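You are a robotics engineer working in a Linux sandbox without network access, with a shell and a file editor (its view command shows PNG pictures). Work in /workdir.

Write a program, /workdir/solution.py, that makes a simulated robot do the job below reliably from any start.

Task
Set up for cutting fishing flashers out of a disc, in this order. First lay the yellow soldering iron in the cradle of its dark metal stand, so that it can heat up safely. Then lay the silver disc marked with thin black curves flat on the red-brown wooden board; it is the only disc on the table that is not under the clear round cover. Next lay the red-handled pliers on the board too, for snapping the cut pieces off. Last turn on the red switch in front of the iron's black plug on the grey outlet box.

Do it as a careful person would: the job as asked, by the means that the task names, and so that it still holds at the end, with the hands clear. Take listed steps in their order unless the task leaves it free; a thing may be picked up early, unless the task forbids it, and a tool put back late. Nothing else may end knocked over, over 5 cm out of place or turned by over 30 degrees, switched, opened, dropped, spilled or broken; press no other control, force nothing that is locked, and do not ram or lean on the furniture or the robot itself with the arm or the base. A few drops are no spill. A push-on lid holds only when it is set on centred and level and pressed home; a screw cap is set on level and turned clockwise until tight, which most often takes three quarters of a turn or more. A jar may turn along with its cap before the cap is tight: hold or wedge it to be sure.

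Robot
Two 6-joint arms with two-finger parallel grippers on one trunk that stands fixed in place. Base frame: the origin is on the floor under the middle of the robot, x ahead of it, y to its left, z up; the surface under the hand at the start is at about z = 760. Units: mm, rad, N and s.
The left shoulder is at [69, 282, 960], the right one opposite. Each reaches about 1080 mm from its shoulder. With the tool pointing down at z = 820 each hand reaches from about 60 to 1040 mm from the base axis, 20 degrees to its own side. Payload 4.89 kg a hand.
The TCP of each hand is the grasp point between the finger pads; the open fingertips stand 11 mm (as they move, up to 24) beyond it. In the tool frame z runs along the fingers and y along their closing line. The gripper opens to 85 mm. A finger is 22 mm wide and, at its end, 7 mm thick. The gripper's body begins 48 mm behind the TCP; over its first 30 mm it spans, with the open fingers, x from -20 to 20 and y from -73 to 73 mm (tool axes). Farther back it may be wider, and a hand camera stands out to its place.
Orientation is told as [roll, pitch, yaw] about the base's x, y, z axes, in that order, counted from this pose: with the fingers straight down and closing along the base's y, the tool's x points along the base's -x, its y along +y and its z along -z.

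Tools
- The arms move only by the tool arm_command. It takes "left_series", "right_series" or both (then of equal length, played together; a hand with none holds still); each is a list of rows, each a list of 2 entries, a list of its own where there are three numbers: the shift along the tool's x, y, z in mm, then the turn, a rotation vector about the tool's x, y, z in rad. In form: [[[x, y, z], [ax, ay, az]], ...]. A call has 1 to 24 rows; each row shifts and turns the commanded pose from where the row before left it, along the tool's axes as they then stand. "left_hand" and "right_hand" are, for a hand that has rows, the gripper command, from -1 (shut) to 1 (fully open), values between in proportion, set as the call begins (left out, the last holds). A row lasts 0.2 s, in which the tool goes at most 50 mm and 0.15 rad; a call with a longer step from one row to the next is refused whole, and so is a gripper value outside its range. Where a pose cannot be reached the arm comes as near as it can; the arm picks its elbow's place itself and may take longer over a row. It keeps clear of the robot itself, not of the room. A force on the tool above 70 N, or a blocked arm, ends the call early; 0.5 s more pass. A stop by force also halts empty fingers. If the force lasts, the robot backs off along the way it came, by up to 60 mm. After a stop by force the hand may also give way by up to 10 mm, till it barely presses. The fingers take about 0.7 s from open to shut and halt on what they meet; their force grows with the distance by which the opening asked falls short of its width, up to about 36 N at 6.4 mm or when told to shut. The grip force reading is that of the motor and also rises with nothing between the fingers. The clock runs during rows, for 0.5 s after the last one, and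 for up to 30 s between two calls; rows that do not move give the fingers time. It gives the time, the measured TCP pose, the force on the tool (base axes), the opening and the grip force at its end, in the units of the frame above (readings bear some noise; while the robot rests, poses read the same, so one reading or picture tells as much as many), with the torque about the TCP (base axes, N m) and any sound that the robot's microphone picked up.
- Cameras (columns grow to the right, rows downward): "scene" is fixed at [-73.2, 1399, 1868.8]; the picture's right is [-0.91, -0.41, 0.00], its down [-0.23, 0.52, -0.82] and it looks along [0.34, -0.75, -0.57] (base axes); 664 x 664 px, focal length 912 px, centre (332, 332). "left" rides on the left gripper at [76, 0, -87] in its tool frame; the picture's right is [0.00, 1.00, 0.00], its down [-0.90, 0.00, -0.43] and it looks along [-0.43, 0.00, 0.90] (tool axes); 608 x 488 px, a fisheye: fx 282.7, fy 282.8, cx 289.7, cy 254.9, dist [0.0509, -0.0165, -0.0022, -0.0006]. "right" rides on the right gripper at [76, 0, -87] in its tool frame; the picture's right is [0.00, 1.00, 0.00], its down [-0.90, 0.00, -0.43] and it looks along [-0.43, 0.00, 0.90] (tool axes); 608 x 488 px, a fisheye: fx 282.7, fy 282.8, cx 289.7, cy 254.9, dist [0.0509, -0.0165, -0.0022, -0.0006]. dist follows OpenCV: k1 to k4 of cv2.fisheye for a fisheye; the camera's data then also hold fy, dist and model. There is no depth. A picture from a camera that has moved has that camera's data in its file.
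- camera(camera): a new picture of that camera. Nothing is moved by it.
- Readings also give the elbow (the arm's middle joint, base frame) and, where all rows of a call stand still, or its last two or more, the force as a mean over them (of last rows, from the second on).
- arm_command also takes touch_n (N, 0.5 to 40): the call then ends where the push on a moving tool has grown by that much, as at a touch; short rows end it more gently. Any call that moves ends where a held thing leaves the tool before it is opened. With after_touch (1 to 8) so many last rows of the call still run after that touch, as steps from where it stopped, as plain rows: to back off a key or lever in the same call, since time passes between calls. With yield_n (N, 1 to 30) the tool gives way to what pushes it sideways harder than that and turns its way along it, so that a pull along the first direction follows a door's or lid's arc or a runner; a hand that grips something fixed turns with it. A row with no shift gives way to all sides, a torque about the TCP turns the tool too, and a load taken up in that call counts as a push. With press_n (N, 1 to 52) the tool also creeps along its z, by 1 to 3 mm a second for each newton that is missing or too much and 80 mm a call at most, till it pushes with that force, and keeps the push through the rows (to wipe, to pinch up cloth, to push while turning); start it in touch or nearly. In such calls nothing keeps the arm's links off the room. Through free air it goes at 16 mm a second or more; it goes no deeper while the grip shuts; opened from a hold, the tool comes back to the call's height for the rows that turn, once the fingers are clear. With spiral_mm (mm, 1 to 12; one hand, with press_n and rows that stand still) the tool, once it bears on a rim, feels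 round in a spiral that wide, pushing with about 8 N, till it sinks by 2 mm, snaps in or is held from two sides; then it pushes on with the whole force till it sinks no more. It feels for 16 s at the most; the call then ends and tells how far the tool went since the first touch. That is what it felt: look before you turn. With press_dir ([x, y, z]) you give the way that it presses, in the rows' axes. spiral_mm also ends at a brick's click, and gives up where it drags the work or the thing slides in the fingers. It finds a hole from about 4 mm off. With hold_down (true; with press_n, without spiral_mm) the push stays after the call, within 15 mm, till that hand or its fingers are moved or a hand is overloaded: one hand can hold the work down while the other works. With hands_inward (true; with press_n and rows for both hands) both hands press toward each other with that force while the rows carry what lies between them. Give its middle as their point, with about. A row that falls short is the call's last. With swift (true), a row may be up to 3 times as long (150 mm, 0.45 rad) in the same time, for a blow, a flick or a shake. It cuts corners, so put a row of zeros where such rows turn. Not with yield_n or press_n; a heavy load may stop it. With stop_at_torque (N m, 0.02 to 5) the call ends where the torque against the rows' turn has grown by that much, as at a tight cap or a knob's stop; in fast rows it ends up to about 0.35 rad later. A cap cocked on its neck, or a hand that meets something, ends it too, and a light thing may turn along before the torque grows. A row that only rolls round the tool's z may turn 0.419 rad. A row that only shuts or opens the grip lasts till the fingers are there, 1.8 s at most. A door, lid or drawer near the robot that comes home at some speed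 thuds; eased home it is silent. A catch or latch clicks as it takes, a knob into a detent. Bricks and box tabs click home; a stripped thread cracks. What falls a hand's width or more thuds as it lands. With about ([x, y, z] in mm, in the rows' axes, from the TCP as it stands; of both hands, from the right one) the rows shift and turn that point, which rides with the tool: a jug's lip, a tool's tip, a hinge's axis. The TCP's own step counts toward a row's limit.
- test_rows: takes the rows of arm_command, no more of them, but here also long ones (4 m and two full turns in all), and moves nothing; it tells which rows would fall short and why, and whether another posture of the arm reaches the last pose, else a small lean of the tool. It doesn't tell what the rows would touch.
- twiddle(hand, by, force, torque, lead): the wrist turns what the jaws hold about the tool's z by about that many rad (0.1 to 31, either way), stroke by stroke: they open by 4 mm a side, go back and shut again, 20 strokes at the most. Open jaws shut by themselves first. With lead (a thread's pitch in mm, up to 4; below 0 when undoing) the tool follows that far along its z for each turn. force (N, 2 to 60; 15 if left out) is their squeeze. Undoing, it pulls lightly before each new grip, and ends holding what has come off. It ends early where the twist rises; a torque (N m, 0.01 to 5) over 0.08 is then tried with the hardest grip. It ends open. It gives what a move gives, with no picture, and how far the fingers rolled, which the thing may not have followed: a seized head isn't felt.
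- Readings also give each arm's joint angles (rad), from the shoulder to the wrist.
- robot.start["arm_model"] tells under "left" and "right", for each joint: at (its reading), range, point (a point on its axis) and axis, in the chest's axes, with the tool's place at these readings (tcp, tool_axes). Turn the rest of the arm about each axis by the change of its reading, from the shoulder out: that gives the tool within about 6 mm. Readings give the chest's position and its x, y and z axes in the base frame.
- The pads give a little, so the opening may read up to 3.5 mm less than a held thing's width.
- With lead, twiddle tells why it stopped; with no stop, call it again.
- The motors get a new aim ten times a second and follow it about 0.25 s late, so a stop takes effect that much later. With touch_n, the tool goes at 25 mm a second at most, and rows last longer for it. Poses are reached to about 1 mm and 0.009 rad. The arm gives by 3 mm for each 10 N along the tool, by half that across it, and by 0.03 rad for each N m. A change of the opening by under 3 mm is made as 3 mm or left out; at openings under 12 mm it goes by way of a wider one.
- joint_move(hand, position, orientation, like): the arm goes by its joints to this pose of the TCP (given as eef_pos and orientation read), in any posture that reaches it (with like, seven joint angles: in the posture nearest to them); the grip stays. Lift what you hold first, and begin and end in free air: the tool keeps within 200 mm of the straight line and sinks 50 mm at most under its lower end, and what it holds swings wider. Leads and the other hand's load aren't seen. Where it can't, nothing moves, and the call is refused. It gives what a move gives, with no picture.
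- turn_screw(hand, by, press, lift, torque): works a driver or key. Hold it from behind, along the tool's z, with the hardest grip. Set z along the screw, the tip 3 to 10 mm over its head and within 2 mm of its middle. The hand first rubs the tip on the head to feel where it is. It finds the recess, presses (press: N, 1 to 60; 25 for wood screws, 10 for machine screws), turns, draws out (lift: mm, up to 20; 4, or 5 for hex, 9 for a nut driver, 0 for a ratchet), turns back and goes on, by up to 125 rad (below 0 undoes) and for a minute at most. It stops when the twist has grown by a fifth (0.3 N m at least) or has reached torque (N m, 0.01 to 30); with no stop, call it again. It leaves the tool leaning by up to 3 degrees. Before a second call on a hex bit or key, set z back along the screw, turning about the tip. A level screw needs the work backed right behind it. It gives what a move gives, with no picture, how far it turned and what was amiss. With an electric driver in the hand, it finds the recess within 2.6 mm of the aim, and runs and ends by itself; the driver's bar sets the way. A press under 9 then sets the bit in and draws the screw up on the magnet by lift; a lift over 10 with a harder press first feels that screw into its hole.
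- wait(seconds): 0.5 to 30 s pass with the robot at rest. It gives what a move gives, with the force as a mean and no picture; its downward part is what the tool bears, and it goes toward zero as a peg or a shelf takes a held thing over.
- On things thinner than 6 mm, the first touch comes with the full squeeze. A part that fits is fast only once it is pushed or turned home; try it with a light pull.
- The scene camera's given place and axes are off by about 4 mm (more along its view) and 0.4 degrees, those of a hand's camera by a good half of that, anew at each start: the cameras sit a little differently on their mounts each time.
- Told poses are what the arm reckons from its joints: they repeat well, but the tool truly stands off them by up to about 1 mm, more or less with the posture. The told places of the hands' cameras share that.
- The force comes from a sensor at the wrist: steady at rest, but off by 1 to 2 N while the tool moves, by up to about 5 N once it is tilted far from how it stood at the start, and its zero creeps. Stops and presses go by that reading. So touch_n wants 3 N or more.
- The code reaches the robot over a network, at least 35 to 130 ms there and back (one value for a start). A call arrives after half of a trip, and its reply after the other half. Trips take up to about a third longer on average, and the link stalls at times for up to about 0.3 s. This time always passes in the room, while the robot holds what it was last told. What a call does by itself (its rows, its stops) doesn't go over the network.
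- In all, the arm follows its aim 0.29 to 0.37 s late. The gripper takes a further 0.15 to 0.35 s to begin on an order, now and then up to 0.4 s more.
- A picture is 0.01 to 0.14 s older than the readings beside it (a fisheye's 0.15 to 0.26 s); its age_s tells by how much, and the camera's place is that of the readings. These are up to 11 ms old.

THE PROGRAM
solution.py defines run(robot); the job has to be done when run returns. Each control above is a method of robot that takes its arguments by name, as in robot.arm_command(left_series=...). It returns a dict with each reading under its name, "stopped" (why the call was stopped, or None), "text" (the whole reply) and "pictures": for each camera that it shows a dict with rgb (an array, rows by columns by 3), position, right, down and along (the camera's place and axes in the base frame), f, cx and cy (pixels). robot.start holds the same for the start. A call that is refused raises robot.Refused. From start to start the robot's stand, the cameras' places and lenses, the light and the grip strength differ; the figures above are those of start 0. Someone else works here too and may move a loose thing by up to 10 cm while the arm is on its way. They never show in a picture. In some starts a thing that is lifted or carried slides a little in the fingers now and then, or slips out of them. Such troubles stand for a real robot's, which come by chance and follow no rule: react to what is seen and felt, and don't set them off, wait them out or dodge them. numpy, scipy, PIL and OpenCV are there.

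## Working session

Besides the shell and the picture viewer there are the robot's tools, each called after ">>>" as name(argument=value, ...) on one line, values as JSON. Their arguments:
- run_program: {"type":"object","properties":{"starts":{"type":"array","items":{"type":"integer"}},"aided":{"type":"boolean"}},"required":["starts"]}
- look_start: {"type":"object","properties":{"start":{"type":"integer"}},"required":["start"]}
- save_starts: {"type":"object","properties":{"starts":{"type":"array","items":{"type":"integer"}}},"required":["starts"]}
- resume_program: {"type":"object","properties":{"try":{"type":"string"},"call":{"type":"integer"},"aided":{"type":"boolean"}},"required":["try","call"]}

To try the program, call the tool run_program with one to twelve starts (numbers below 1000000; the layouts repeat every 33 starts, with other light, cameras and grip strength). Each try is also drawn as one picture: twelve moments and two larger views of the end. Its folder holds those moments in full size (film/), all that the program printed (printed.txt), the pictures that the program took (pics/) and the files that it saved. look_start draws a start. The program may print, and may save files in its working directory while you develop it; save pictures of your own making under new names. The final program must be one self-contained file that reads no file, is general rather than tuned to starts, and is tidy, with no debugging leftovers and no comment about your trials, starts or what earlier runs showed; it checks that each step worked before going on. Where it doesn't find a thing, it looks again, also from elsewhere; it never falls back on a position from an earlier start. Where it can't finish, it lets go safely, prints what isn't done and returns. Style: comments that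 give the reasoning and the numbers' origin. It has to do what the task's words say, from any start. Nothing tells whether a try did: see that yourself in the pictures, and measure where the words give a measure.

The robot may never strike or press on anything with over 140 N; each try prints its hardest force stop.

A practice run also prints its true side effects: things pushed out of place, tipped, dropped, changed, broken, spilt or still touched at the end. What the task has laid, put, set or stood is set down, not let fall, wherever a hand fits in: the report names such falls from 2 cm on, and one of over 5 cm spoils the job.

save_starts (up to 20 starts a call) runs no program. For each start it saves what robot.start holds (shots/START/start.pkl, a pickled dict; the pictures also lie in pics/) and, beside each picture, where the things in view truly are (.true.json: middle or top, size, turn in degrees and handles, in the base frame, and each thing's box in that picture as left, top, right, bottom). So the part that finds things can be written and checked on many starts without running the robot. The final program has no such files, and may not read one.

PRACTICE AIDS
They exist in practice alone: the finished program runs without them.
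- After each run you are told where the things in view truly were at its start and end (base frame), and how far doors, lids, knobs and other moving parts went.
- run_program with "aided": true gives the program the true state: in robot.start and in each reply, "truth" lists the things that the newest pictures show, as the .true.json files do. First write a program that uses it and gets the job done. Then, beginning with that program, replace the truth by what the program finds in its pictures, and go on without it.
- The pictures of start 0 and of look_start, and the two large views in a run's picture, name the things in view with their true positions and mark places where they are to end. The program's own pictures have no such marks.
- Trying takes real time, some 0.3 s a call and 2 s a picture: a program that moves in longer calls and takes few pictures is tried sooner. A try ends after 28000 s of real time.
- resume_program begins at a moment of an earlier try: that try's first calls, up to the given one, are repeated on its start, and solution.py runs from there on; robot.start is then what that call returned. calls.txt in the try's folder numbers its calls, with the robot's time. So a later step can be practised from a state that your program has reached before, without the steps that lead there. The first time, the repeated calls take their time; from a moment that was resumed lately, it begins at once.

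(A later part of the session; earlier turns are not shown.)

View /workdir/out/a.png

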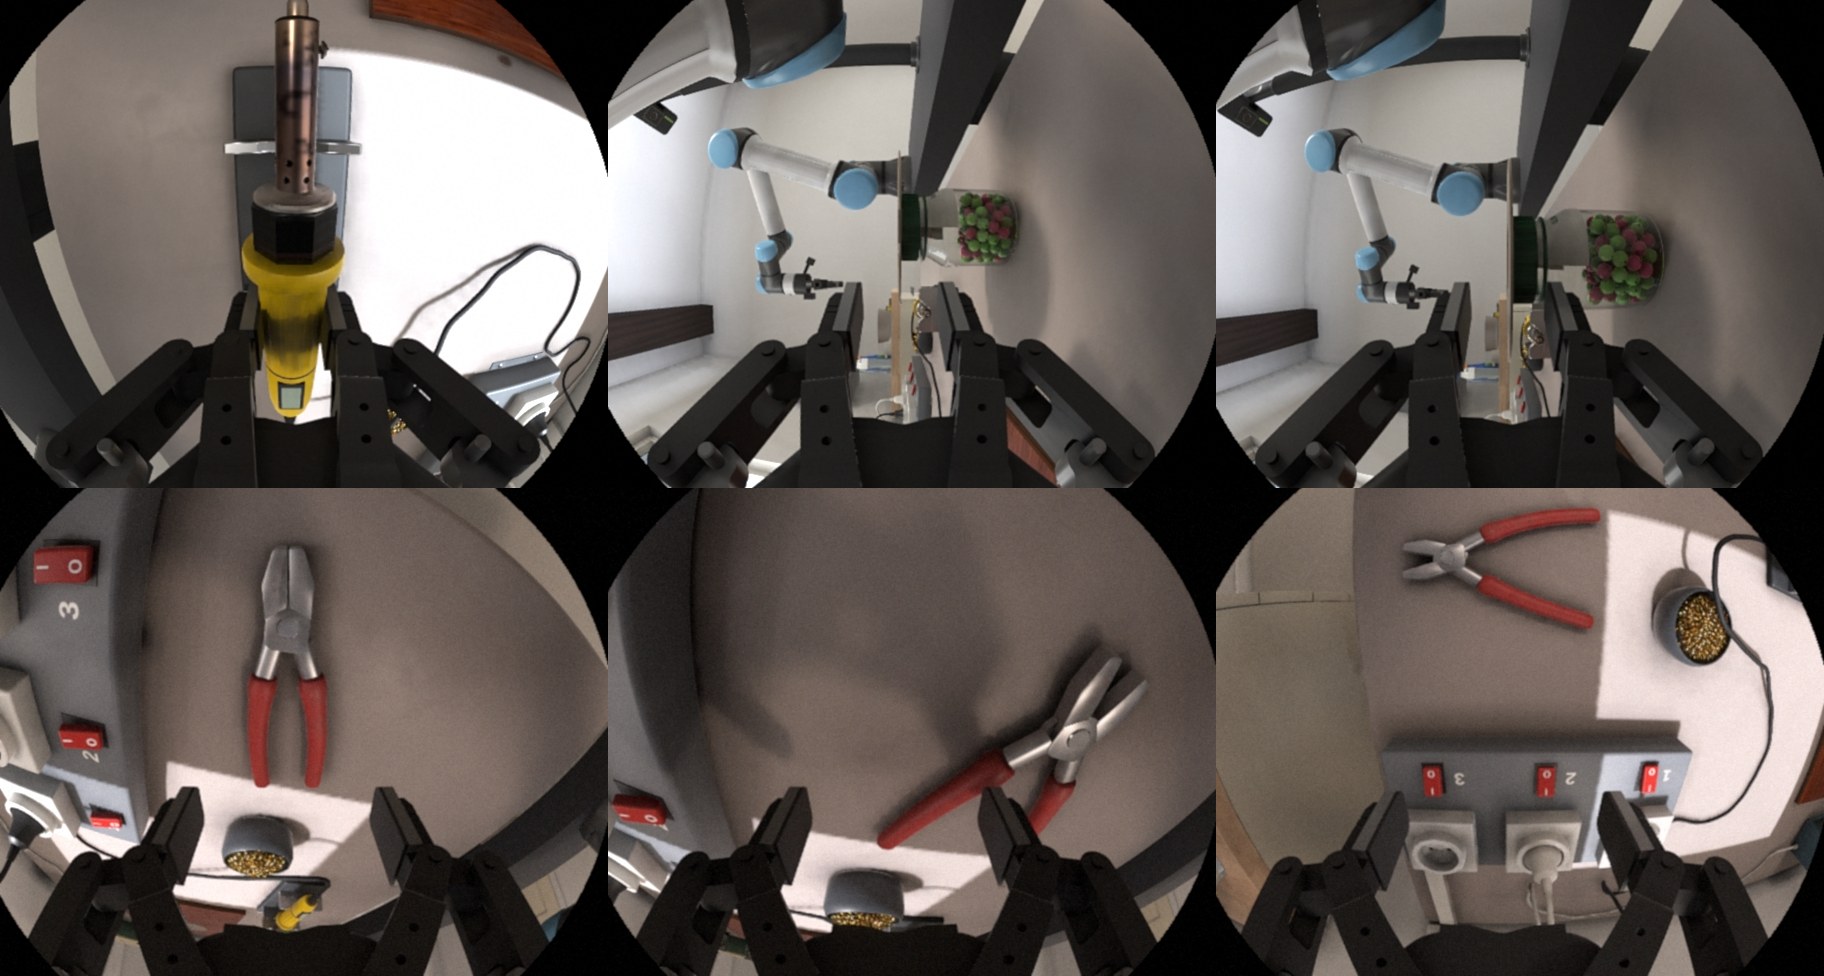

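```bash
cd /workdir && cat dev/main.py | sed -n 1,420p
```

```text
"""Set up the bench: iron into its stand, disc and pliers onto the board, then the iron's switch on.

Things are found by matching their outlines in the hand cameras' pictures. Each step is looked
at or felt afterwards and is repeated from a fresh look if it did not work.

A *pose* is that of a TCP: [x, y, z, roll, pitch, yaw].
A *place* is that of a thing: [x, y, z, yaw, tilt], its own x axis pointing to its front end.
Units are mm, rad and N.
"""
from collections import namedtuple
from contextlib import suppress
from functools import cached_property

import cv2
import numpy as np
from scipy.optimize import minimize
from scipy.spatial.transform import Rotation

# From the robot's description.
TABLE = 760.0
TOOL_DOWN = np.diag([-1.0, 1.0, -1.0])  # the tool's axes at roll = pitch = yaw = 0
CAMERA_AT = np.array([76.0, 0.0, -87.0])  # tool frame
CAMERA_AXES = np.array([[0, 1, 0], [-0.90, 0, -0.43], [-0.43, 0, 0.90]])  # right, down, along
FULL_OPENING = 85.0

UP = np.array([0.0, 0.0, 1.0])
CLEAR = TABLE + 160  # a TCP this high passes over the tallest thing in the work area, the plug's cord
ATTEMPTS = 5
# Camera x, y (toward the arm's own side) and pitch: the far and the near part of the arm's half
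# of the table; failing those, the table's middle and its outer end.
MAIN_VIEWS = ((620, 270, -0.2), (500, 270, 0.2))
OTHER_VIEWS = ((580, 0, 0), (580, 480, 0))


class Setback(Exception):
    """This attempt at a step cannot go on; a new one may work."""


# ---------------------------------------------------------------- geometry

def heading(yaw):
    return np.array([np.cos(yaw), np.sin(yaw), 0.0])


def wrap(angle):
    return (angle + np.pi) % (2 * np.pi) - np.pi


def tool_axes(angles):
    return Rotation.from_euler("xyz", angles).as_matrix() @ TOOL_DOWN


def pose_for(point, angles, tool_point=(0, 0, 0)):
    """The pose with these angles that brings a point of the tool frame to `point`."""
    return np.r_[point - tool_axes(angles) @ tool_point, angles]


def shifted(pose, shift):
    return np.r_[pose[:3] + shift, pose[3:]]


def turned(vectors, place):
    """Vectors of a thing's own frame in the base's axes."""
    return vectors @ Rotation.from_euler("yz", [-place[4], place[3]]).as_matrix().T


def seen_from(place, point):
    """How far a point lies ahead of a place and to its left."""
    offset = np.r_[point[:2] - place[:2], 0]
    return np.array([offset @ heading(place[3]), offset @ heading(place[3] + np.pi / 2)])


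# ---------------------------------------------------------------- pictures

def ramp(value, zero, one):
    return np.clip((value - zero) / (one - zero), 0, 1)


class Picture:
    """A hand camera's picture as maps of colour cues, which can be read at points in the room."""

    def __init__(self, shot, opening):
        self.shot, self.opening = shot, opening
        rgb = cv2.GaussianBlur(shot["rgb"].astype(np.float32), (0, 0), 0.8) + 4  # no zeros in ratios
        # Table, floor and walls are near grey, so their median gives the camera's colour cast.
        top, low = rgb.max(axis=2), rgb.min(axis=2)
        greyish = (low > 0.65 * top) & (low > 55) & (top < 220)
        grey = np.median(rgb[greyish], axis=0) if greyish.any() else np.ones(3, np.float32)
        balanced = rgb * (grey.mean() / grey)
        r, g, b = cv2.split(balanced)
        # Red plastic and the board are equally red (0.55 on this scale); they differ in their
        # share of orange, 0.05 against 0.25.
        reddish = ramp(1 - np.maximum(g, b) / r, 0.15, 0.40)
        orange = ramp((g - b) / np.maximum(r - b, 1), 0.10, 0.20)
        soft = cv2.GaussianBlur(balanced, (0, 0), 1.2)
        # Each cue is scaled to step by about 1 across the outline that it is meant for.
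        self.cues = {
            "red": reddish * (1 - orange),
            "wood": reddish * orange,
            # Not a ratio: in sunlight the iron is almost white, with blue just 40 levels lower.
            "yellow": ramp(rgb[..., :2].min(axis=2) - rgb[..., 2], 20, 45) * ramp(g / r, 0.65, 0.78),
            "green": ramp(1 - np.maximum(r, b) / g, 0.08, 0.25),
            "dark": (1 - reddish) * np.log(grey.mean() / g) / 0.4,  # dark grey, unlike the board
            "black": -np.log(g) / 1.2,
            # The disc mirrors the ceiling: as bright as the table, but 5 % less blue.
            "olive": np.log(soft[..., 1] / soft[..., 2]) / 0.04,
        }

    def sample(self, cue, points):
        """The cue at a 2-D array of points; NaN where the camera cannot see them."""
        shot = self.shot
        local = (points - shot["position"]) @ np.array([shot["right"], shot["down"], shot["along"]]).T
        radius = np.hypot(local[..., 0], local[..., 1]) + 1e-9
        angle = np.arctan2(radius, local[..., 2])
        scale = angle * np.polyval([*shot["dist"][::-1], 1], angle ** 2) / radius  # OpenCV's fisheye
        u = shot["cx"] + shot["f"] * scale * local[..., 0]
        v = shot["cy"] + shot["fy"] * scale * local[..., 1]
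        values = cv2.remap(self.cues[cue], u.astype(np.float32), v.astype(np.float32),
                           cv2.INTER_LINEAR, borderValue=np.nan)
        # Where the line of sight passes the fingers' near side (tool x = 11, plus a margin), it
        # is free beyond their tips (z = 24) or through the gap between them, short of the palm.
        sight = local @ CAMERA_AXES
        share = (CAMERA_AT[0] - 14) / np.maximum(-sight[..., 0], 1e-9)
        y, z = np.abs(share * sight[..., 1]), share * sight[..., 2] + CAMERA_AT[2]
        behind_hand = (share < 1) & (z < 28) & ((1.3 * y > self.opening / 2) | (z < -38))
        return np.where(behind_hand | (angle > 1.05), np.nan, values)  # the image circle ends at 1.1


# ---------------------------------------------------------------- what the things look like

# An outline: points on it, and normals that point to the side with less of the cue.
Edge = namedtuple("Edge", "cue points normals")
# heights: where its outline may lie; turn: after which it looks the same again (0 if round);
# enough: the least score that counts as seen.
Thing = namedtuple("Thing", "name edges heights turn enough")


def polygon(cue, corners, z=0.0, spacing=8.0):
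    """The outline through anticlockwise corners."""
    corners = np.array(corners, float)
    points, normals = [], []
    for a, b in zip(corners, np.roll(corners, -1, axis=0)):
        length = np.linalg.norm(b - a)
        count = max(1, round(length / spacing))
        points += [[*(a + (b - a) * (k + 0.5) / count), z] for k in range(count)]
        normals += [[(b - a)[1] / length, (a - b)[0] / length, 0]] * count
    return Edge(cue, np.array(points), np.array(normals))


def profile(cue, half, **options):
    """A symmetric outline, from pairs of x and half width."""
    return polygon(cue, [(x, -y) for x, y in half] + half[::-1], **options)


def circle(cue, radius, x=0.0, z=0.0, count=24, outward=1):
    normals = np.array([heading(2 * np.pi * k / count) for k in range(count)])
    return Edge(cue, radius * normals + [x, 0, z], outward * normals)


def part(edge, chosen):
    keep = chosen(edge.points[:, 0], edge.points[:, 1])
    return Edge(edge.cue, edge.points[keep], edge.normals[keep])


def iron_handle():
    """The yellow part's outline at the height of its axis; in front it arches over the 26 mm nut."""
    half = [(-91, 6), (-78, 11), (-55, 13.5), (16, 13.5), (18.5, 18.5), (28, 18.5)]
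    edge = profile("yellow", half, spacing=5)
    x, y, z = edge.points.T
    z += (x > 27.9) * np.sqrt(np.maximum(13 ** 2 - y ** 2, 0))
    return edge


def pliers_handle(side):
    corners = [(-86, 26), (-45, 26.5), (-20, 24.7), (14, 19.5), (14, 5), (-10, 10.5), (-45, 14), (-86, 15.5)]
    return polygon("red", [(x, side * y) for x, y in corners][::-side])


def stand_plates():
    """The bright, 5 mm thick top edges of the stand's low rear V and high front V."""
    half = [(-60, 12, 31), (-60, 22, 39), (-60, 30, 42), (47, 13, 48), (47, 22, 54), (47, 30, 54)]
    tops = [(x, side * y, z) for side in (-1, 1) for x, y, z in half]
    normals = np.array([[1.0, 0, 0], [-1.0, 0, 0]]).repeat(len(tops), axis=0)
    return Edge("dark", np.tile(tops, (2, 1)) - 2.5 * normals, normals)


# All sizes are measured on the things themselves, from each thing's middle.
BOARD_HALF = np.array([200.0, 150.0])
BOARD_TOP = TABLE + 12
DISC_RADIUS = 60.0
CRADLE_HEIGHT = 41.0  # of the iron's axis above the table when it lies in the stand

IRON = Thing("soldering iron", [iron_handle()], [TABLE + 22], 2 * np.pi, 0.5)
IRON_COLLAR = Thing("iron's collar", [part(iron_handle(), lambda x, y: x > 16)], [], 2 * np.pi, 0.4)
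# Both halves of the base must fit, which the corner of a shadow or of a box does not achieve.
STAND_BASE = profile("dark", [(-95, 37.5), (95, 37.5)], z=6, spacing=12)
STAND = Thing("iron stand", [part(STAND_BASE, lambda x, y: y > 0), part(STAND_BASE, lambda x, y: y < 0)],
              [TABLE], np.pi, 0.65)
STAND_PLATES = STAND._replace(edges=[stand_plates()])
BOARD = Thing("wooden board", [profile("wood", [(-200, 150), (200, 150)], spacing=25)], [BOARD_TOP], np.pi, 0.5)
# The loose disc lies on a jar, whose green lid shows through its clear hub; that tells it from
# the discs under the cover. Its height follows from its apparent size.
DISC = Thing("marked disc", [circle("olive", DISC_RADIUS, count=48), circle("green", 20.5)],
             TABLE + np.arange(20, 150, 20), 0, 0.3)
JAR_LID = Thing("jar under the disc", [profile("green", [(0, 26.5), (14, 26.5)], spacing=4)], [], 0, 0.35)
DISC_ON_BOARD = Thing("marked disc on the board", [circle("wood", DISC_RADIUS, count=48, outward=-1)],
                      [BOARD_TOP + 1], 0, 0.55)
PLIERS = Thing("pliers", [pliers_handle(1), pliers_handle(-1)], [TABLE + 8], 2 * np.pi, 0.45)
# Only the wanted rocker has a black plug behind it.
SWITCH = Thing("switch in front of the black plug",
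               [profile("red", [(-14, 8), (14, 8)], spacing=5), circle("black", 20, x=75, z=28)],
               [TABLE + 46], 2 * np.pi, 0.45)


# ---------------------------------------------------------------- matching outlines

def agreement(steps):
    """The mean step of a cue across an outline. Up to 40 % may be hidden without loss."""
    seen = np.isfinite(steps).sum(axis=0)
    return np.nansum(np.clip(steps, -1, 1), axis=0) / np.maximum(seen, 0.6 * len(steps))


def match(picture, thing, place, gap):
    """A score for each edge, from samples up to `gap` to either side of it; 1 is perfect."""
    offsets = gap / 3 * np.array([-1, -2, -3, 1, 2, 3])[:, None, None]
    scores = []
    for edge in thing.edges:
        values = picture.sample(edge.cue, place[:3] + turned(edge.points + offsets * edge.normals, place))
        scores.append(agreement((values[:3] - values[3:]).ravel()))
    return np.array(scores)


def grain(thing):
    """A thing's radius and the search grid's cell, which grows with it to keep the search quick."""
    radius = max(np.hypot(*edge.points[:, :2].T).max() for edge in thing.edges)
    return radius, max(2.5, radius / 35)


def refine(picture, thing, place, free=None):
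    """Moves a place to the best match near it. Gives that place and its worst edge's score."""
    place = np.array(place, float)
    free = free or ([0, 1, 3] if thing.turn else [0, 1, 2])
    unit = np.array([1, 1, 2, 0.015, 0.03])[free]  # changes that shift an outline by about 1 mm
    cell = grain(thing)[1]

    def cost(change, gap):
        trial = place.copy()
        trial[free] += change * unit
        return -match(picture, thing, trial, gap).mean()

    for gap in (3 * cell, 1.5 * cell):
        simplex = np.vstack([np.zeros(len(free)), np.eye(len(free)) * gap / 2])
        place[free] += unit * minimize(cost, simplex[0], args=(gap,), method="Nelder-Mead",
                                       options={"initial_simplex": simplex, "xatol": 0.1}).x
    return place, match(picture, thing, place, 3 * cell).min()


def search(picture, thing, centre, span=(130, 130)):
    """The best place within `span` of `centre`, at any yaw, and its score.

    The usual span covers a thing that someone has moved by 100 mm.
    """
    radius, cell = grain(thing)
    rows, columns = (int(2 * half / cell) for half in span)
    border = int(radius / cell) + 4
    xs, ys = (middle + (np.arange(-border, count + border) - count / 2) * cell
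              for middle, count in zip(centre, (rows, columns)))
    grid = np.stack(np.broadcast_arrays(xs[:, None], ys, 0.0), axis=-1)

    def edge_scores(edge, values, place):
        sides = []
        for offset in (-2, 2):
            cells = np.rint(turned(edge.points / cell + offset * edge.normals, place)).astype(int) + border
            sides.append(np.array([values[i:i + rows, j:j + columns] for i, j, _ in cells]))
        return agreement(sides[0] - sides[1])

    found = []
    for height in thing.heights:
        maps = [picture.sample(edge.cue, grid + (height + edge.points[:, 2].mean()) * UP) for edge in thing.edges]
        for yaw in np.arange(0, thing.turn or 0.1, np.pi / 30):  # half a step moves no point over 2 cells
            place = np.array([0, 0, height, yaw, 0.0])
            scores = np.min([edge_scores(edge, values, place) for edge, values in zip(thing.edges, maps)], axis=0)
            i, j = np.unravel_index(scores.argmax(), scores.shape)
            place[:2] = grid[i + border, j + border, :2]
            found.append((place, scores[i, j]))
    best = sorted(found, key=lambda fit: -fit[1])[:4]
    return max((refine(picture, thing, place) for place, _ in best), key=lambda fit: fit[1])


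def follow(picture, thing, place):
    """Where a thing that was at `place` is now, or None. It may have been moved by 100 mm."""
    now, score = refine(picture, thing, place)
    if score < thing.enough + 0.15:  # a displaced outline can still fit in part
        elsewhere, other = search(picture, thing._replace(heights=[place[2]]), place)
        if other > score + 0.05:
            now, score = elsewhere, other
            if thing.turn == np.pi:  # keep the same end in front
                now[3] = place[3] + wrap(2 * (now[3] - place[3])) / 2
    return now if score >= thing.enough else None


# ---------------------------------------------------------------- an arm

class Arm:
    def __init__(self, robot, side):
        self.robot, self.side = robot, side
        self.sign = 1 if side == "left" else -1
        self.shoulder = np.add(robot.start["chest position"], robot.start["arm_model"][side]["point"][0])
        self.read(robot.start)
        self.aim = self.pose.copy()  # rows count from the commanded pose, not from the measured one
        self.taken_at = None  # the pose at which the thing in the hand was gripped
        self.held_width = 0.0

    def read(self, reply):
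        self.pose = self.unwound(np.r_[reply[self.side + "_eef_pos"], reply[self.side + "_orientation"]])
        self.force = np.array(reply[self.side + "_contact_force"])
        self.opening = reply[self.side + "_grip_width"]
        self.clicked = "click" in str(reply.get("heard"))

    @staticmethod
    def rows(start, goal, count):
        """Rows that blend position and angles evenly."""
        poses = np.linspace(start, goal, count + 1)
        axes = [tool_axes(pose[3:]) for pose in poses]
        return [[(axes[k].T @ (poses[k + 1] - poses[k])[:3]).tolist(),
                 Rotation.from_matrix(axes[k].T @ axes[k + 1]).as_rotvec().tolist()] for k in range(count)]

    def outward(self, point):
        """The yaw of the line from the shoulder to a point."""
        return np.arctan2(point[1] - self.shoulder[1], point[0] - self.shoulder[0])

    def twist(self, pose):
        """About the last joint's angle at a pose; the arm's sideways offset adds some 0.2 rad."""
        return wrap(pose[5] - self.outward(pose) - 0.2 * self.sign)

    def unwound(self, pose):
        """The same pose with its yaw in the last joint's range, so that no move passes its end."""
        return np.r_[pose[:5], self.outward(pose) + 0.2 * self.sign + self.twist(pose)]

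    def reaches(self, *poses):
        """Whether the arm can go through these poses, with some reach and twist to spare."""
        if abs(self.twist(poses[-1])) > 2.8:  # the joint ends at 3.05
            return False
        beyond = shifted(poses[-1], 10 * heading(self.outward(poses[-1])))
        path = [self.aim, *map(self.unwound, (*poses, beyond))]
        rows = [row for a, b in zip(path, path[1:]) for row in self.rows(a, b, 4)]
        return "every row is in reach" in self.robot.test_rows(**{self.side + "_series": rows})["text"]

    def move(self, goal, step=45.0, opening=None, touch=None):
        """Goes to a pose, `step` mm a row. With `touch` it stops at that push and tells if it did."""
        goal = self.unwound(goal)
        turn = np.abs(goal[3:] - self.aim[3:]).sum()
        # Turns slow down with the step; 45 mm and 0.14 rad are just under a row's limits.
        count = max(1, int(np.ceil(max(np.linalg.norm((goal - self.aim)[:3]), turn * 45 / 0.14) / step)))
        rows = self.rows(self.aim, goal, count)
        options = {}
        if opening is not None:
            options[self.side + "_hand"] = 2 * opening / FULL_OPENING - 1
        if touch:
            options["touch_n"] = touch
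        else:
            rows.append([[0, 0, 0], [0, 0, 0]])  # the arm and the next picture lag: let them settle
        for first in range(0, len(rows), 24):
            reply = self.robot.arm_command(**{self.side + "_series": rows[first:first + 24]}, **options)
            self.read(reply)
            if reply["stopped"]:
                break
        stopped = reply["stopped"] or ""
        # A pose out of reach raises no stop. The arm also gives 0.3 mm per N, which is no miss.
        missed = np.linalg.norm((self.pose - goal)[:3]) > 6 + 0.3 * np.linalg.norm(self.force)
        self.aim = self.pose.copy() if stopped or missed else goal
        if self.taken_at is not None and ("left the tool" in stopped or self.opening < 0.5 * self.held_width):
            self.taken_at = None
            raise Setback("it slipped out of the fingers")
        if touch and "as much as was asked" in stopped:
            return True
        if stopped or missed:
            raise Setback(f"the {self.side} arm did not get there ({stopped or 'out of reach'})")
        return False

    def rise(self, height, **options):
        """Straight up to that height, unless the hand is there already."""
        if self.aim[2] < height - 1:
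            self.move(shifted(self.aim, (height - self.aim[2]) * UP), **options)

    def travel(self, goal, opening):
        """Takes the empty hand to a pose: up, across above the things, and down."""
        self.rise(CLEAR)
        self.move(shifted(goal, max(0, CLEAR - goal[2]) * UP), opening=opening)
        if goal[2] < CLEAR:
            self.move(goal)

    def grip(self, opening):
        self.read(self.robot.arm_command(**{self.side + "_series": [[[0, 0, 0], [0, 0, 0]]],
                                            self.side + "_hand": 2 * opening / FULL_OPENING - 1}))

    def take(self, least, most):
        """Shuts the fingers and tells whether they stopped at a width that fits the thing."""
        self.grip(0)
        if least < self.opening < most:
            self.taken_at, self.held_width = self.aim.copy(), self.opening
        return self.taken_at is not None

    def release(self, opening):
        self.taken_at = None
        self.grip(opening)

    def set_down(self, pose, push):
        """Lowers what is held toward a pose until something bears it, and lets go."""
        # Up to 8 mm beyond the pose: more than the pictures' error and the arm's give.
        if not self.move(shifted(pose, 15 * UP), step=5, touch=push):
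            if not self.move(shifted(pose, -8 * UP), step=2, touch=push):
                raise Setback("nothing was felt under it")
        self.release(self.held_width + 20)

    def recover(self):
        """After a setback: puts what is still held back where it came from, and gets clear."""
        if self.taken_at is not None:
            home = self.taken_at
            with suppress(Setback):
```

```bash
cd /workdir && cat dev/main.py | sed -n 420,900p; cat dev/tail.py; cat dev/build.sh
```

```text
            with suppress(Setback):
                self.rise(home[2] + 70, step=20)
                self.move(shifted(home, 70 * UP), step=25)
            with suppress(Setback):
                self.move(shifted(self.aim, (home[2] - 3 - self.aim[2]) * UP), step=3, touch=4)
            self.release(self.held_width + 25)
        fingers = tool_axes(self.aim[3:])[:, 2]
        with suppress(Setback):
            if fingers[2] > -0.7 and self.aim[2] < CLEAR:  # a level hand may have a finger under the disc
                self.move(shifted(self.aim, -60 * fingers), step=15)
            self.rise(CLEAR, step=25)

    def park(self):
        """In front of its own shoulder, high up and out of the other arm's way."""
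        self.travel(np.array([420, 480 * self.sign, TABLE + 290, 0, 0, 0.0]), FULL_OPENING)

    def look(self):
        return Picture(self.robot.camera(camera=self.side)["pictures"][self.side], self.opening)

    def look_at(self, point, distance=250):
        """A picture from above a point, or slantwise from nearer the shoulder.

        Far points are always seen slantwise, which keeps the wrist from under the wall shelf.
        """
        for lean in (0, 0.25, 0.5) if point[0] < 700 else (0.25, 0.5):
            yaw = self.outward(point) if lean else 0
            eye = point[:3] + distance * (UP - np.tan(lean + 0.08) * heading(yaw))
            pose = pose_for(eye, (0, -lean, yaw), CAMERA_AT)
            if self.reaches(pose):
                self.travel(pose, FULL_OPENING)
                return self.look()
        raise Setback(f"the {self.side} arm cannot get a view of {np.round(point[:2])}")

    def survey(self, views):
        """Wide pictures from 440 mm above the table."""
        pictures = []
        for x, y, pitch in views:
            self.travel(pose_for([x, y * self.sign, TABLE + 440], (0, pitch, 0), CAMERA_AT), FULL_OPENING)
            pictures.append(self.look())
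        return pictures

    @cached_property
    def overview(self):
        return self.survey(MAIN_VIEWS)


# ---------------------------------------------------------------- the job

class Bench:
    def __init__(self, robot):
        self.left, self.right = Arm(robot, "left"), Arm(robot, "right")
        self.last_seen = {}  # where each thing was last seen in this run

    def guesses(self, arm, thing):
        """Rough places for a thing: where it last was, then from ever more pictures."""
        if thing.name in self.last_seen:
            yield self.last_seen[thing.name]
        # The work lies between the table's front edge and the board's back edge; behind that are
        # the fan and other tall things.
        back = 1000 if thing is BOARD else self.last_seen[BOARD.name][0] + BOARD_HALF[1]
        for views in (None, OTHER_VIEWS, MAIN_VIEWS):
            fits = []
            for picture in arm.survey(views) if views else arm.overview:
                y = picture.shot["position"][1]
                fits.append(search(picture, thing, ((250 + back) / 2, y), ((back - 250) / 2, 420)))
            for place, score in sorted(fits, key=lambda fit: -fit[1]):
                if score > 0.7 * thing.enough:  # from afar things are blurred and partly hidden
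                    yield place

    def locate(self, arm, thing):
        """Finds a thing and gives its place and the picture from close by that confirmed it."""
        for guess in self.guesses(arm, thing):
            for _ in range(2):  # once more if the thing turns out to lie at the side of the view
                picture = arm.look_at(guess, 420 if thing is BOARD else 250)
                place, score = search(picture, thing, guess)
                if score < thing.enough:
                    break
                if np.linalg.norm((place - guess)[:2]) < 40:
                    self.last_seen[thing.name] = place
                    return place, picture
                guess = place
        raise Setback(f"the {thing.name} could not be found")

    def on_board(self, point, margin=0.0):
        return np.all(np.abs(seen_from(self.last_seen[BOARD.name], point)) < BOARD_HALF - margin)

    def resting(self, picture, thing, place):
        """The place again, at the height of what the thing lies on."""
        height = thing.heights[0]
        if thing is IRON and np.all(np.abs(seen_from(self.last_seen[STAND.name], place)) < (95, 30)):
            height = TABLE + CRADLE_HEIGHT
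        elif self.on_board(place):
            height += BOARD_TOP - TABLE
        return refine(picture, thing, np.r_[place[:2], height, place[3:]])[0]

    def pick(self, arm, thing, grips, opening, widths):
        """Grips a lying thing from above and gives its place.

        `grips` lists the poses that suit a place, the best first. Since the thing may be moved at
        any time, it is looked at from just above and again between the open fingers, and the way
        down ends at the first touch.
        """
        place, blocked = None, 0
        for _ in range(8):
            if place is None:
                place, picture = self.locate(arm, thing)
                place = self.resting(picture, thing, place)
            options = [pose for pose in grips(place) if arm.reaches(shifted(pose, 70 * UP), pose)]
            if not options:
                raise Setback(f"the {thing.name} lies out of reach")
            goal = options[blocked % len(options)]
            if np.linalg.norm((goal - arm.aim)[:2]) < 25 and abs(wrap(goal[5] - arm.aim[5])) < 0.3:
                arm.move(shifted(goal, 70 * UP), opening=opening)
            else:
                arm.travel(shifted(goal, 70 * UP), opening)
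            place, stayed = self.still_there(arm, thing, place, (8, 4))
            if not stayed:
                continue
            goal = min(grips(place), key=lambda pose: abs(wrap(pose[5] - goal[5])))
            touched = arm.move(goal, step=5, touch=4)
            if touched:  # closing fingers reach 6 mm farther down
                arm.move(shifted(arm.aim, 6 * UP))
            place, stayed = self.still_there(arm, thing, place, (12, 6))
            if stayed and arm.aim[2] < goal[2] + 14 and arm.take(*widths):
                return place
            blocked += stayed
            arm.grip(opening)
            arm.rise(goal[2] + 70, step=20)
        raise Setback(f"the {thing.name} could not be gripped")

    def still_there(self, arm, thing, place, tolerance):
        """A new look: the thing's place or None, and whether it is within tolerance of the old one."""
        picture = arm.look()
        now = follow(picture, thing, place)
        if now is None:
            return None, False
        now = self.last_seen[thing.name] = self.resting(picture, thing, now)
        return now, np.all(np.abs(seen_from(place, now)) < tolerance) and abs(wrap(now[3] - place[3])) < 0.12

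    # ---- the iron

    def find_stand(self):
        """The stand's place, with the high narrow V that takes the hot shaft in front."""
        place, picture = self.locate(self.left, STAND)
        ends = [place, place + [0, 0, 0, np.pi, 0]]
        return max(ends, key=lambda end: match(picture, STAND_PLATES, end, 4)[0])

    def lay_iron(self):
        arm = self.left
        self.locate(arm, BOARD)
        stand = self.find_stand()

        def grips(place):
            # On the yellow handle, 8 mm behind the middle, so that the fingers later pass between
            # the two Vs. The camera is on the tip's side, clear of the cord.
            return [pose_for(place[:3], (0, 0, place[3] + np.pi), (8, 0, 6))]

        iron = self.pick(arm, IRON, grips, opening=55, widths=(21, 32))
        ahead = seen_from(arm.pose[[0, 1, 2, 5]], iron)[0]  # of the iron's middle, away from the camera
        carry = TABLE + 105  # the iron passes 30 mm over the Vs

        def in_cradle():
            # 16 mm behind the stand's middle the front V bears the shaft, 13 mm clear of the nut.
            middle = stand[:3] - 16 * heading(stand[3]) + CRADLE_HEIGHT * UP
            return pose_for(middle, (0, 0, stand[3] + np.pi), (-ahead, 0, 6))

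        arm.rise(carry, step=20)
        goal = in_cradle()
        arm.move(np.r_[goal[:2], carry, goal[3:]], step=25)
        # The stand may have been moved and the iron may have slid. One picture shows both, so
        # the camera's own error cancels.
        picture = arm.look()
        stand, score = refine(picture, STAND, stand, free=[0, 1])
        if score < 0.5:
            raise Setback("the stand has been moved")
        held = [np.r_[arm.pose[:3] + (ahead + slid) * heading(arm.pose[5]) - 6 * UP, arm.pose[5] + np.pi, 0]
                for slid in (-14, -7, 0, 7, 14)]
        iron, score = max((refine(picture, IRON_COLLAR, place, free=[0, 1]) for place in held), key=lambda fit: fit[1])
        if score > IRON_COLLAR.enough:
            ahead = seen_from(arm.pose[[0, 1, 2, 5]], iron)[0]
        goal = in_cradle()
        arm.move(shifted(goal, 35 * UP), step=15)
        arm.set_down(goal, push=5)
        arm.rise(CLEAR, step=25)
        if not self.iron_in_stand(arm):
            raise Setback("the iron does not lie in the cradle")

    def iron_in_stand(self, arm):
        picture = arm.look_at(self.last_seen[STAND.name])
        stand = follow(picture, STAND, self.last_seen[STAND.name])
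        if stand is None:
            return False
        iron, score = search(picture, IRON._replace(heights=[TABLE + CRADLE_HEIGHT]), stand)
        if score < IRON.enough:
            return False
        self.last_seen[IRON.name] = iron
        # Seated in both Vs it is centred and parallel; one that is not lies 15 mm aside or more.
        ahead, aside = seen_from(stand, iron)
        return abs(ahead) < 40 and abs(aside) < 8 and abs(np.sin(iron[3] - stand[3])) < 0.1

    # ---- the disc

    def pinch_disc(self):
        """Takes the disc by its faces where it overhangs the jar, with a level hand."""
        arm = self.left
        disc, _ = self.locate(arm, DISC)
        # The fingers point across the robot's front and 30 degrees back: straight across, the
        # wrist's axes would line up. The TCP ends 2 mm outside the rim, so the pads cover 22 mm of
        # the disc and stop 11 mm short of the lid.
        yaw = -np.pi / 6
        level = (-np.pi / 2, 0, yaw)

        def before(gap, above):
            return pose_for(disc[:3] + above * UP, level, (0, 0, DISC_RADIUS + gap))

        waiting = before(60, 100)
        upright = np.r_[waiting[:2], waiting[2] + 50, 0, 0, yaw]
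        if not arm.reaches(upright, waiting, before(60, 0)):
            raise Setback("the disc lies out of reach")
        arm.travel(upright, 36)
        arm.move(waiting)
        # 3 mm high on purpose: lifting the rim a little is harmless, pressing on the jar is not.
        for gap in (60, 2):
            if arm.move(before(gap, 3), step=20 if gap > 2 else 5, touch=None if gap > 2 else 5):
                raise Setback("the hand met something on its way to the disc")
            # From here the disc is a mere line, but the lid under it shows from the side.
            picture = arm.look()
            toward = disc[:2] - picture.shot["position"][:2]
            lid, score = refine(picture, JAR_LID, np.r_[disc[:2], disc[2] - 1, np.arctan2(*toward[::-1]), -np.pi / 2])
            if score < JAR_LID.enough or np.linalg.norm(lid[:3] - disc[:3]) > 25:
                raise Setback("the disc has been moved")
            if gap > 2:
                disc[2] = (disc[2] + lid[2] + 1) / 2  # the two views err independently
        if not arm.take(0.5, 4):  # it is 1.2 mm thick; empty fingers read 0
            arm.grip(36)
            raise Setback("the fingers missed the disc")
        # Off the jar and away from it before the disc is tilted.
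        arm.move(before(2, 25), step=8)
        arm.move(before(95, 30), step=20)

    def board_spot(self, arm, inset):
        """The point `inset` in from the board's corner that is nearest to this arm's shoulder."""
        board = self.last_seen[BOARD.name]
        local = np.sign(seen_from(board, arm.shoulder * [1, 5, 1])) * (BOARD_HALF - inset)
        return board[:3] + turned(np.r_[local, 0], board)

    def confirm_board(self, arm):
        """From just above it a third of the board's outline shows, which scores 0.5 in its place."""
        if match(arm.look(), BOARD, self.last_seen[BOARD.name], 20)[0] < 0.3:
            raise Setback("the board has been moved")

    def lay_disc(self):
        arm = self.left
        self.locate(arm, BOARD)
        self.pinch_disc()
        yaw = -np.pi / 12
        forward = heading(yaw - np.pi / 2)

        def sloped(point, degrees, tool_point):
            return pose_for(point, (np.radians(degrees - 90), 0, yaw), tool_point)

        # Like a spatula: the far rim goes down first. At 36 degrees the gripper's body clears the
        # board even with the lower fingertip just above it.
        far_rim, finger_corner = (0, 0, 2 * DISC_RADIUS + 2), (0, 21, 23)
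        spot = self.board_spot(arm, (125, 125))
        arm.move(sloped(spot + DISC_RADIUS * forward + 30 * UP, 36, far_rim), step=22)
        self.confirm_board(arm)
        arm.move(sloped(spot + DISC_RADIUS * forward + 12 * UP, 36, far_rim), step=12)
        arm.move(sloped(spot + DISC_RADIUS * forward + 2 * UP, 36, far_rim), step=2, touch=4)
        # The near rim now rests on the lower finger, which lowers it and slides out from under it.
        arm.release(26)
        arm.move(sloped(spot - 42 * forward + 3 * UP, 36, finger_corner), step=6)
        arm.move(sloped(spot - 52 * forward + 3 * UP, 50, finger_corner), step=15)
        arm.move(shifted(arm.aim, -30 * forward), step=6)
        arm.rise(CLEAR)
        self.last_seen[DISC_ON_BOARD.name] = np.r_[spot, 0, 0]
        if not self.disc_on_board(arm):
            raise Setback("the disc does not lie on the board")

    def disc_on_board(self, arm):
        expected = self.last_seen[DISC_ON_BOARD.name]
        disc = follow(arm.look_at(expected), DISC_ON_BOARD, expected)
        if disc is None:
            return False
        self.last_seen[DISC_ON_BOARD.name] = disc
        return self.on_board(disc, DISC_RADIUS) and abs(disc[2] - BOARD_TOP) < 15

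    # ---- the pliers

    def lay_pliers(self):
        arm = self.right
        self.locate(self.left, BOARD)
        self.left.park()
        lean = 0.3  # pointed outward over the board, this adds the 70 mm of reach that are needed there

        def grips(place):
            # Across both handles, 10 mm behind the middle, where they balance. At 16 mm above their
            # axis the TCP leaves 2.5 mm between the leaning fingertips and the table.
            point = place[:3] - 10 * heading(place[3])
            return [pose_for(point, (0, -lean, place[3] + side), (0, 0, 16 / np.cos(lean))) for side in (np.pi, 0)]

        place = self.pick(arm, PLIERS, grips, opening=76, widths=(42, 60))
        in_hand = tool_axes(arm.aim[3:]).T @ (place[:3] - arm.aim[:3])
        carry = TABLE + 115  # the pliers pass 30 mm over the stand, the pot and the cord

        def over_board():
            # Along the corner's diagonal and 105 mm in from both edges, the pliers (173 by 53) stay
            # 25 mm inside the board.
            spot = self.board_spot(arm, (105, 105))
            diagonal = self.board_spot(arm, (106, 106)) - spot
            return pose_for(spot + 8 * UP, (0, -lean, np.arctan2(diagonal[1], diagonal[0])), in_hand)

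        arm.rise(carry, step=20)
        goal = over_board()
        arm.move(np.r_[goal[:2], carry, goal[3:]], step=30)
        self.confirm_board(arm)
        arm.move(shifted(goal, 35 * UP), step=15)
        self.last_seen[PLIERS.name] = np.r_[goal[:2], BOARD_TOP + 8, goal[5], 0]
        arm.set_down(goal, push=5)
        arm.rise(goal[2] + 70, step=25)
        if not self.pliers_on_board(arm):
            raise Setback("the pliers do not lie on the board")

    def pliers_on_board(self, arm):
        expected = self.last_seen[PLIERS.name]
        pliers, score = search(arm.look_at(expected), PLIERS._replace(heights=[BOARD_TOP + 8]), expected)
        if score < PLIERS.enough:
            return False
        self.last_seen[PLIERS.name] = pliers
        ends = pliers[:3] + turned(np.array([[87.0, 0, 0], [-86, 26, 0], [-86, -26, 0]]), pliers)
        return all(self.on_board(end) for end in ends)

    # ---- the switch

    def switch_on(self):
        arm = self.right
        rocker, _ = self.locate(arm, SWITCH)
        # The raised end, marked I, is the one toward the plug. Leaning keeps the hand off the plug
        # and makes one edge of the shut fingertips (11 mm aside, 24 mm out) the lowest part.
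        spot = rocker[:3] + 9.5 * heading(rocker[3])
        on_rocker = pose_for(spot, (0, -0.35, rocker[3]), (11, 0, 24))
        arm.travel(shifted(on_rocker, 20 * UP), 0)
        arm.move(shifted(on_rocker, -8 * UP), step=1.5, touch=3)
        first, rest = arm.pose[2], arm.force[2]
        while not arm.clicked and arm.force[2] - rest < 48 and arm.aim[2] > first - 25:
            arm.move(shifted(arm.aim, -2 * UP))  # 7 N more each time; a switch takes 40 N at most
        clicked = arm.clicked
        arm.rise(on_rocker[2] + 12, step=10)
        arm.move(shifted(on_rocker, -10 * UP), step=1.5, touch=3)
        second = arm.pose[2]
        arm.rise(CLEAR, step=25)
        if not clicked and first - second < 2.5:
            raise Setback("the rocker did not go over")


def attempt(bench, step):
    """Tries a step a few times and tells whether it worked."""
    for _ in range(ATTEMPTS):
        try:
            step()
            return True
        except Setback as setback:
            print(f"Setback: {setback}.")
        for arm in (bench.left, bench.right):
            arm.recover()
    return False


def run(robot):
    bench = Bench(robot)
    steps = [("lay the iron in its stand", bench.lay_iron),
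             ("lay the disc on the board", bench.lay_disc),
             ("lay the pliers on the board", bench.lay_pliers),
             ("turn on the iron's switch", bench.switch_on)]
    bench.right.park()
    while steps and attempt(bench, steps[0][1]):
        steps.pop(0)
    bench.left.park()
    bench.right.park()
    print("Not done: " + "; ".join(name for name, _ in steps) + "." if steps else "All done.")


# ======== development trace (not part of the final program)
import time as _time
np.set_printoptions(suppress=True, precision=1, linewidth=250)
_log = []
_state = {'clock': 0, 'pic': 0, 'depth': 0}
def _say(*a):
    _log.append('%6.1f ' % _state['clock'] + ' '.join(str(x) for x in a))
def _pl(p):
    return '[%.1f %.1f %.1f %.1fdeg]' % (p[0], p[1], p[2], np.degrees(wrap(p[3])))
_search, _refine, _move, _read, _look, _grip, _run, _reaches = search, refine, Arm.move, Arm.read, Arm.look, Arm.grip, run, Arm.reaches
def search(picture, thing, centre, span=(130, 130)):
    _state['depth'] += 1; r = _search(picture, thing, centre, span); _state['depth'] -= 1
    _say('  search', thing.name, span[1], _pl(r[0]), 's=%.2f' % r[1]); return r
def refine(picture, thing, place, free=None):
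    r = _refine(picture, thing, place, free)
    if not _state['depth']: _say('  refine', thing.name, _pl(place), '->', _pl(r[0]), 's=%.2f' % r[1])
    return r
_match = match
def match(picture, thing, place, gap):
    r = _match(picture, thing, place, gap)
    if (thing is BOARD and gap == 20) or thing is STAND_PLATES: _say('  match', thing.name, '%.2f' % r[0])
    return r
def _read2(self, reply):
    _read(self, reply); _state['clock'] = reply['clock']; self.rep = reply
def _move2(self, goal, **k):
    try:
        return _move(self, goal, **k)
    except Setback as e:
        _say('SETBACK', e); raise
    finally:
        _say(self.side[0].upper(), 'move', goal[:3], np.degrees(goal[3:]), k, 'err', self.pose[:3] - goal[:3], 'F', self.force, 'w', self.opening, 'el %.2f' % self.rep[self.side + '_joint angles'][3], self.rep.get('heard') or '', (self.rep['stopped'] or '')[:70])
def _look2(self):
    _state['pic'] += 1; _say(self.side[0].upper(), 'PICTURE', _state['pic'], 'w', self.opening); return _look(self)
def _grip2(self, o):
    _grip(self, o); _say(self.side[0].upper(), 'grip', round(o, 1), '->', self.opening, 'F', self.force, self.rep.get('heard') or '')
def _reaches2(self, *p):
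    r = _reaches(self, *p)
    if not r: _say('  unreachable', p[-1])
    return r
Arm.read, Arm.move, Arm.look, Arm.grip, Arm.reaches = _read2, _move2, _look2, _grip2, _reaches2
def run(robot):
    try:
        _run(robot)
    finally:
        open('log.txt', 'w').write('\n'.join(_log) + '\n')
#!/bin/bash
cd /workdir
if [ "$1" = clean ]; then cp dev/main.py solution.py; else cat dev/main.py dev/tail.py > solution.py; fi
python3 -c "import solution" && rm -rf __pycache__ && wc -l solution.py
```

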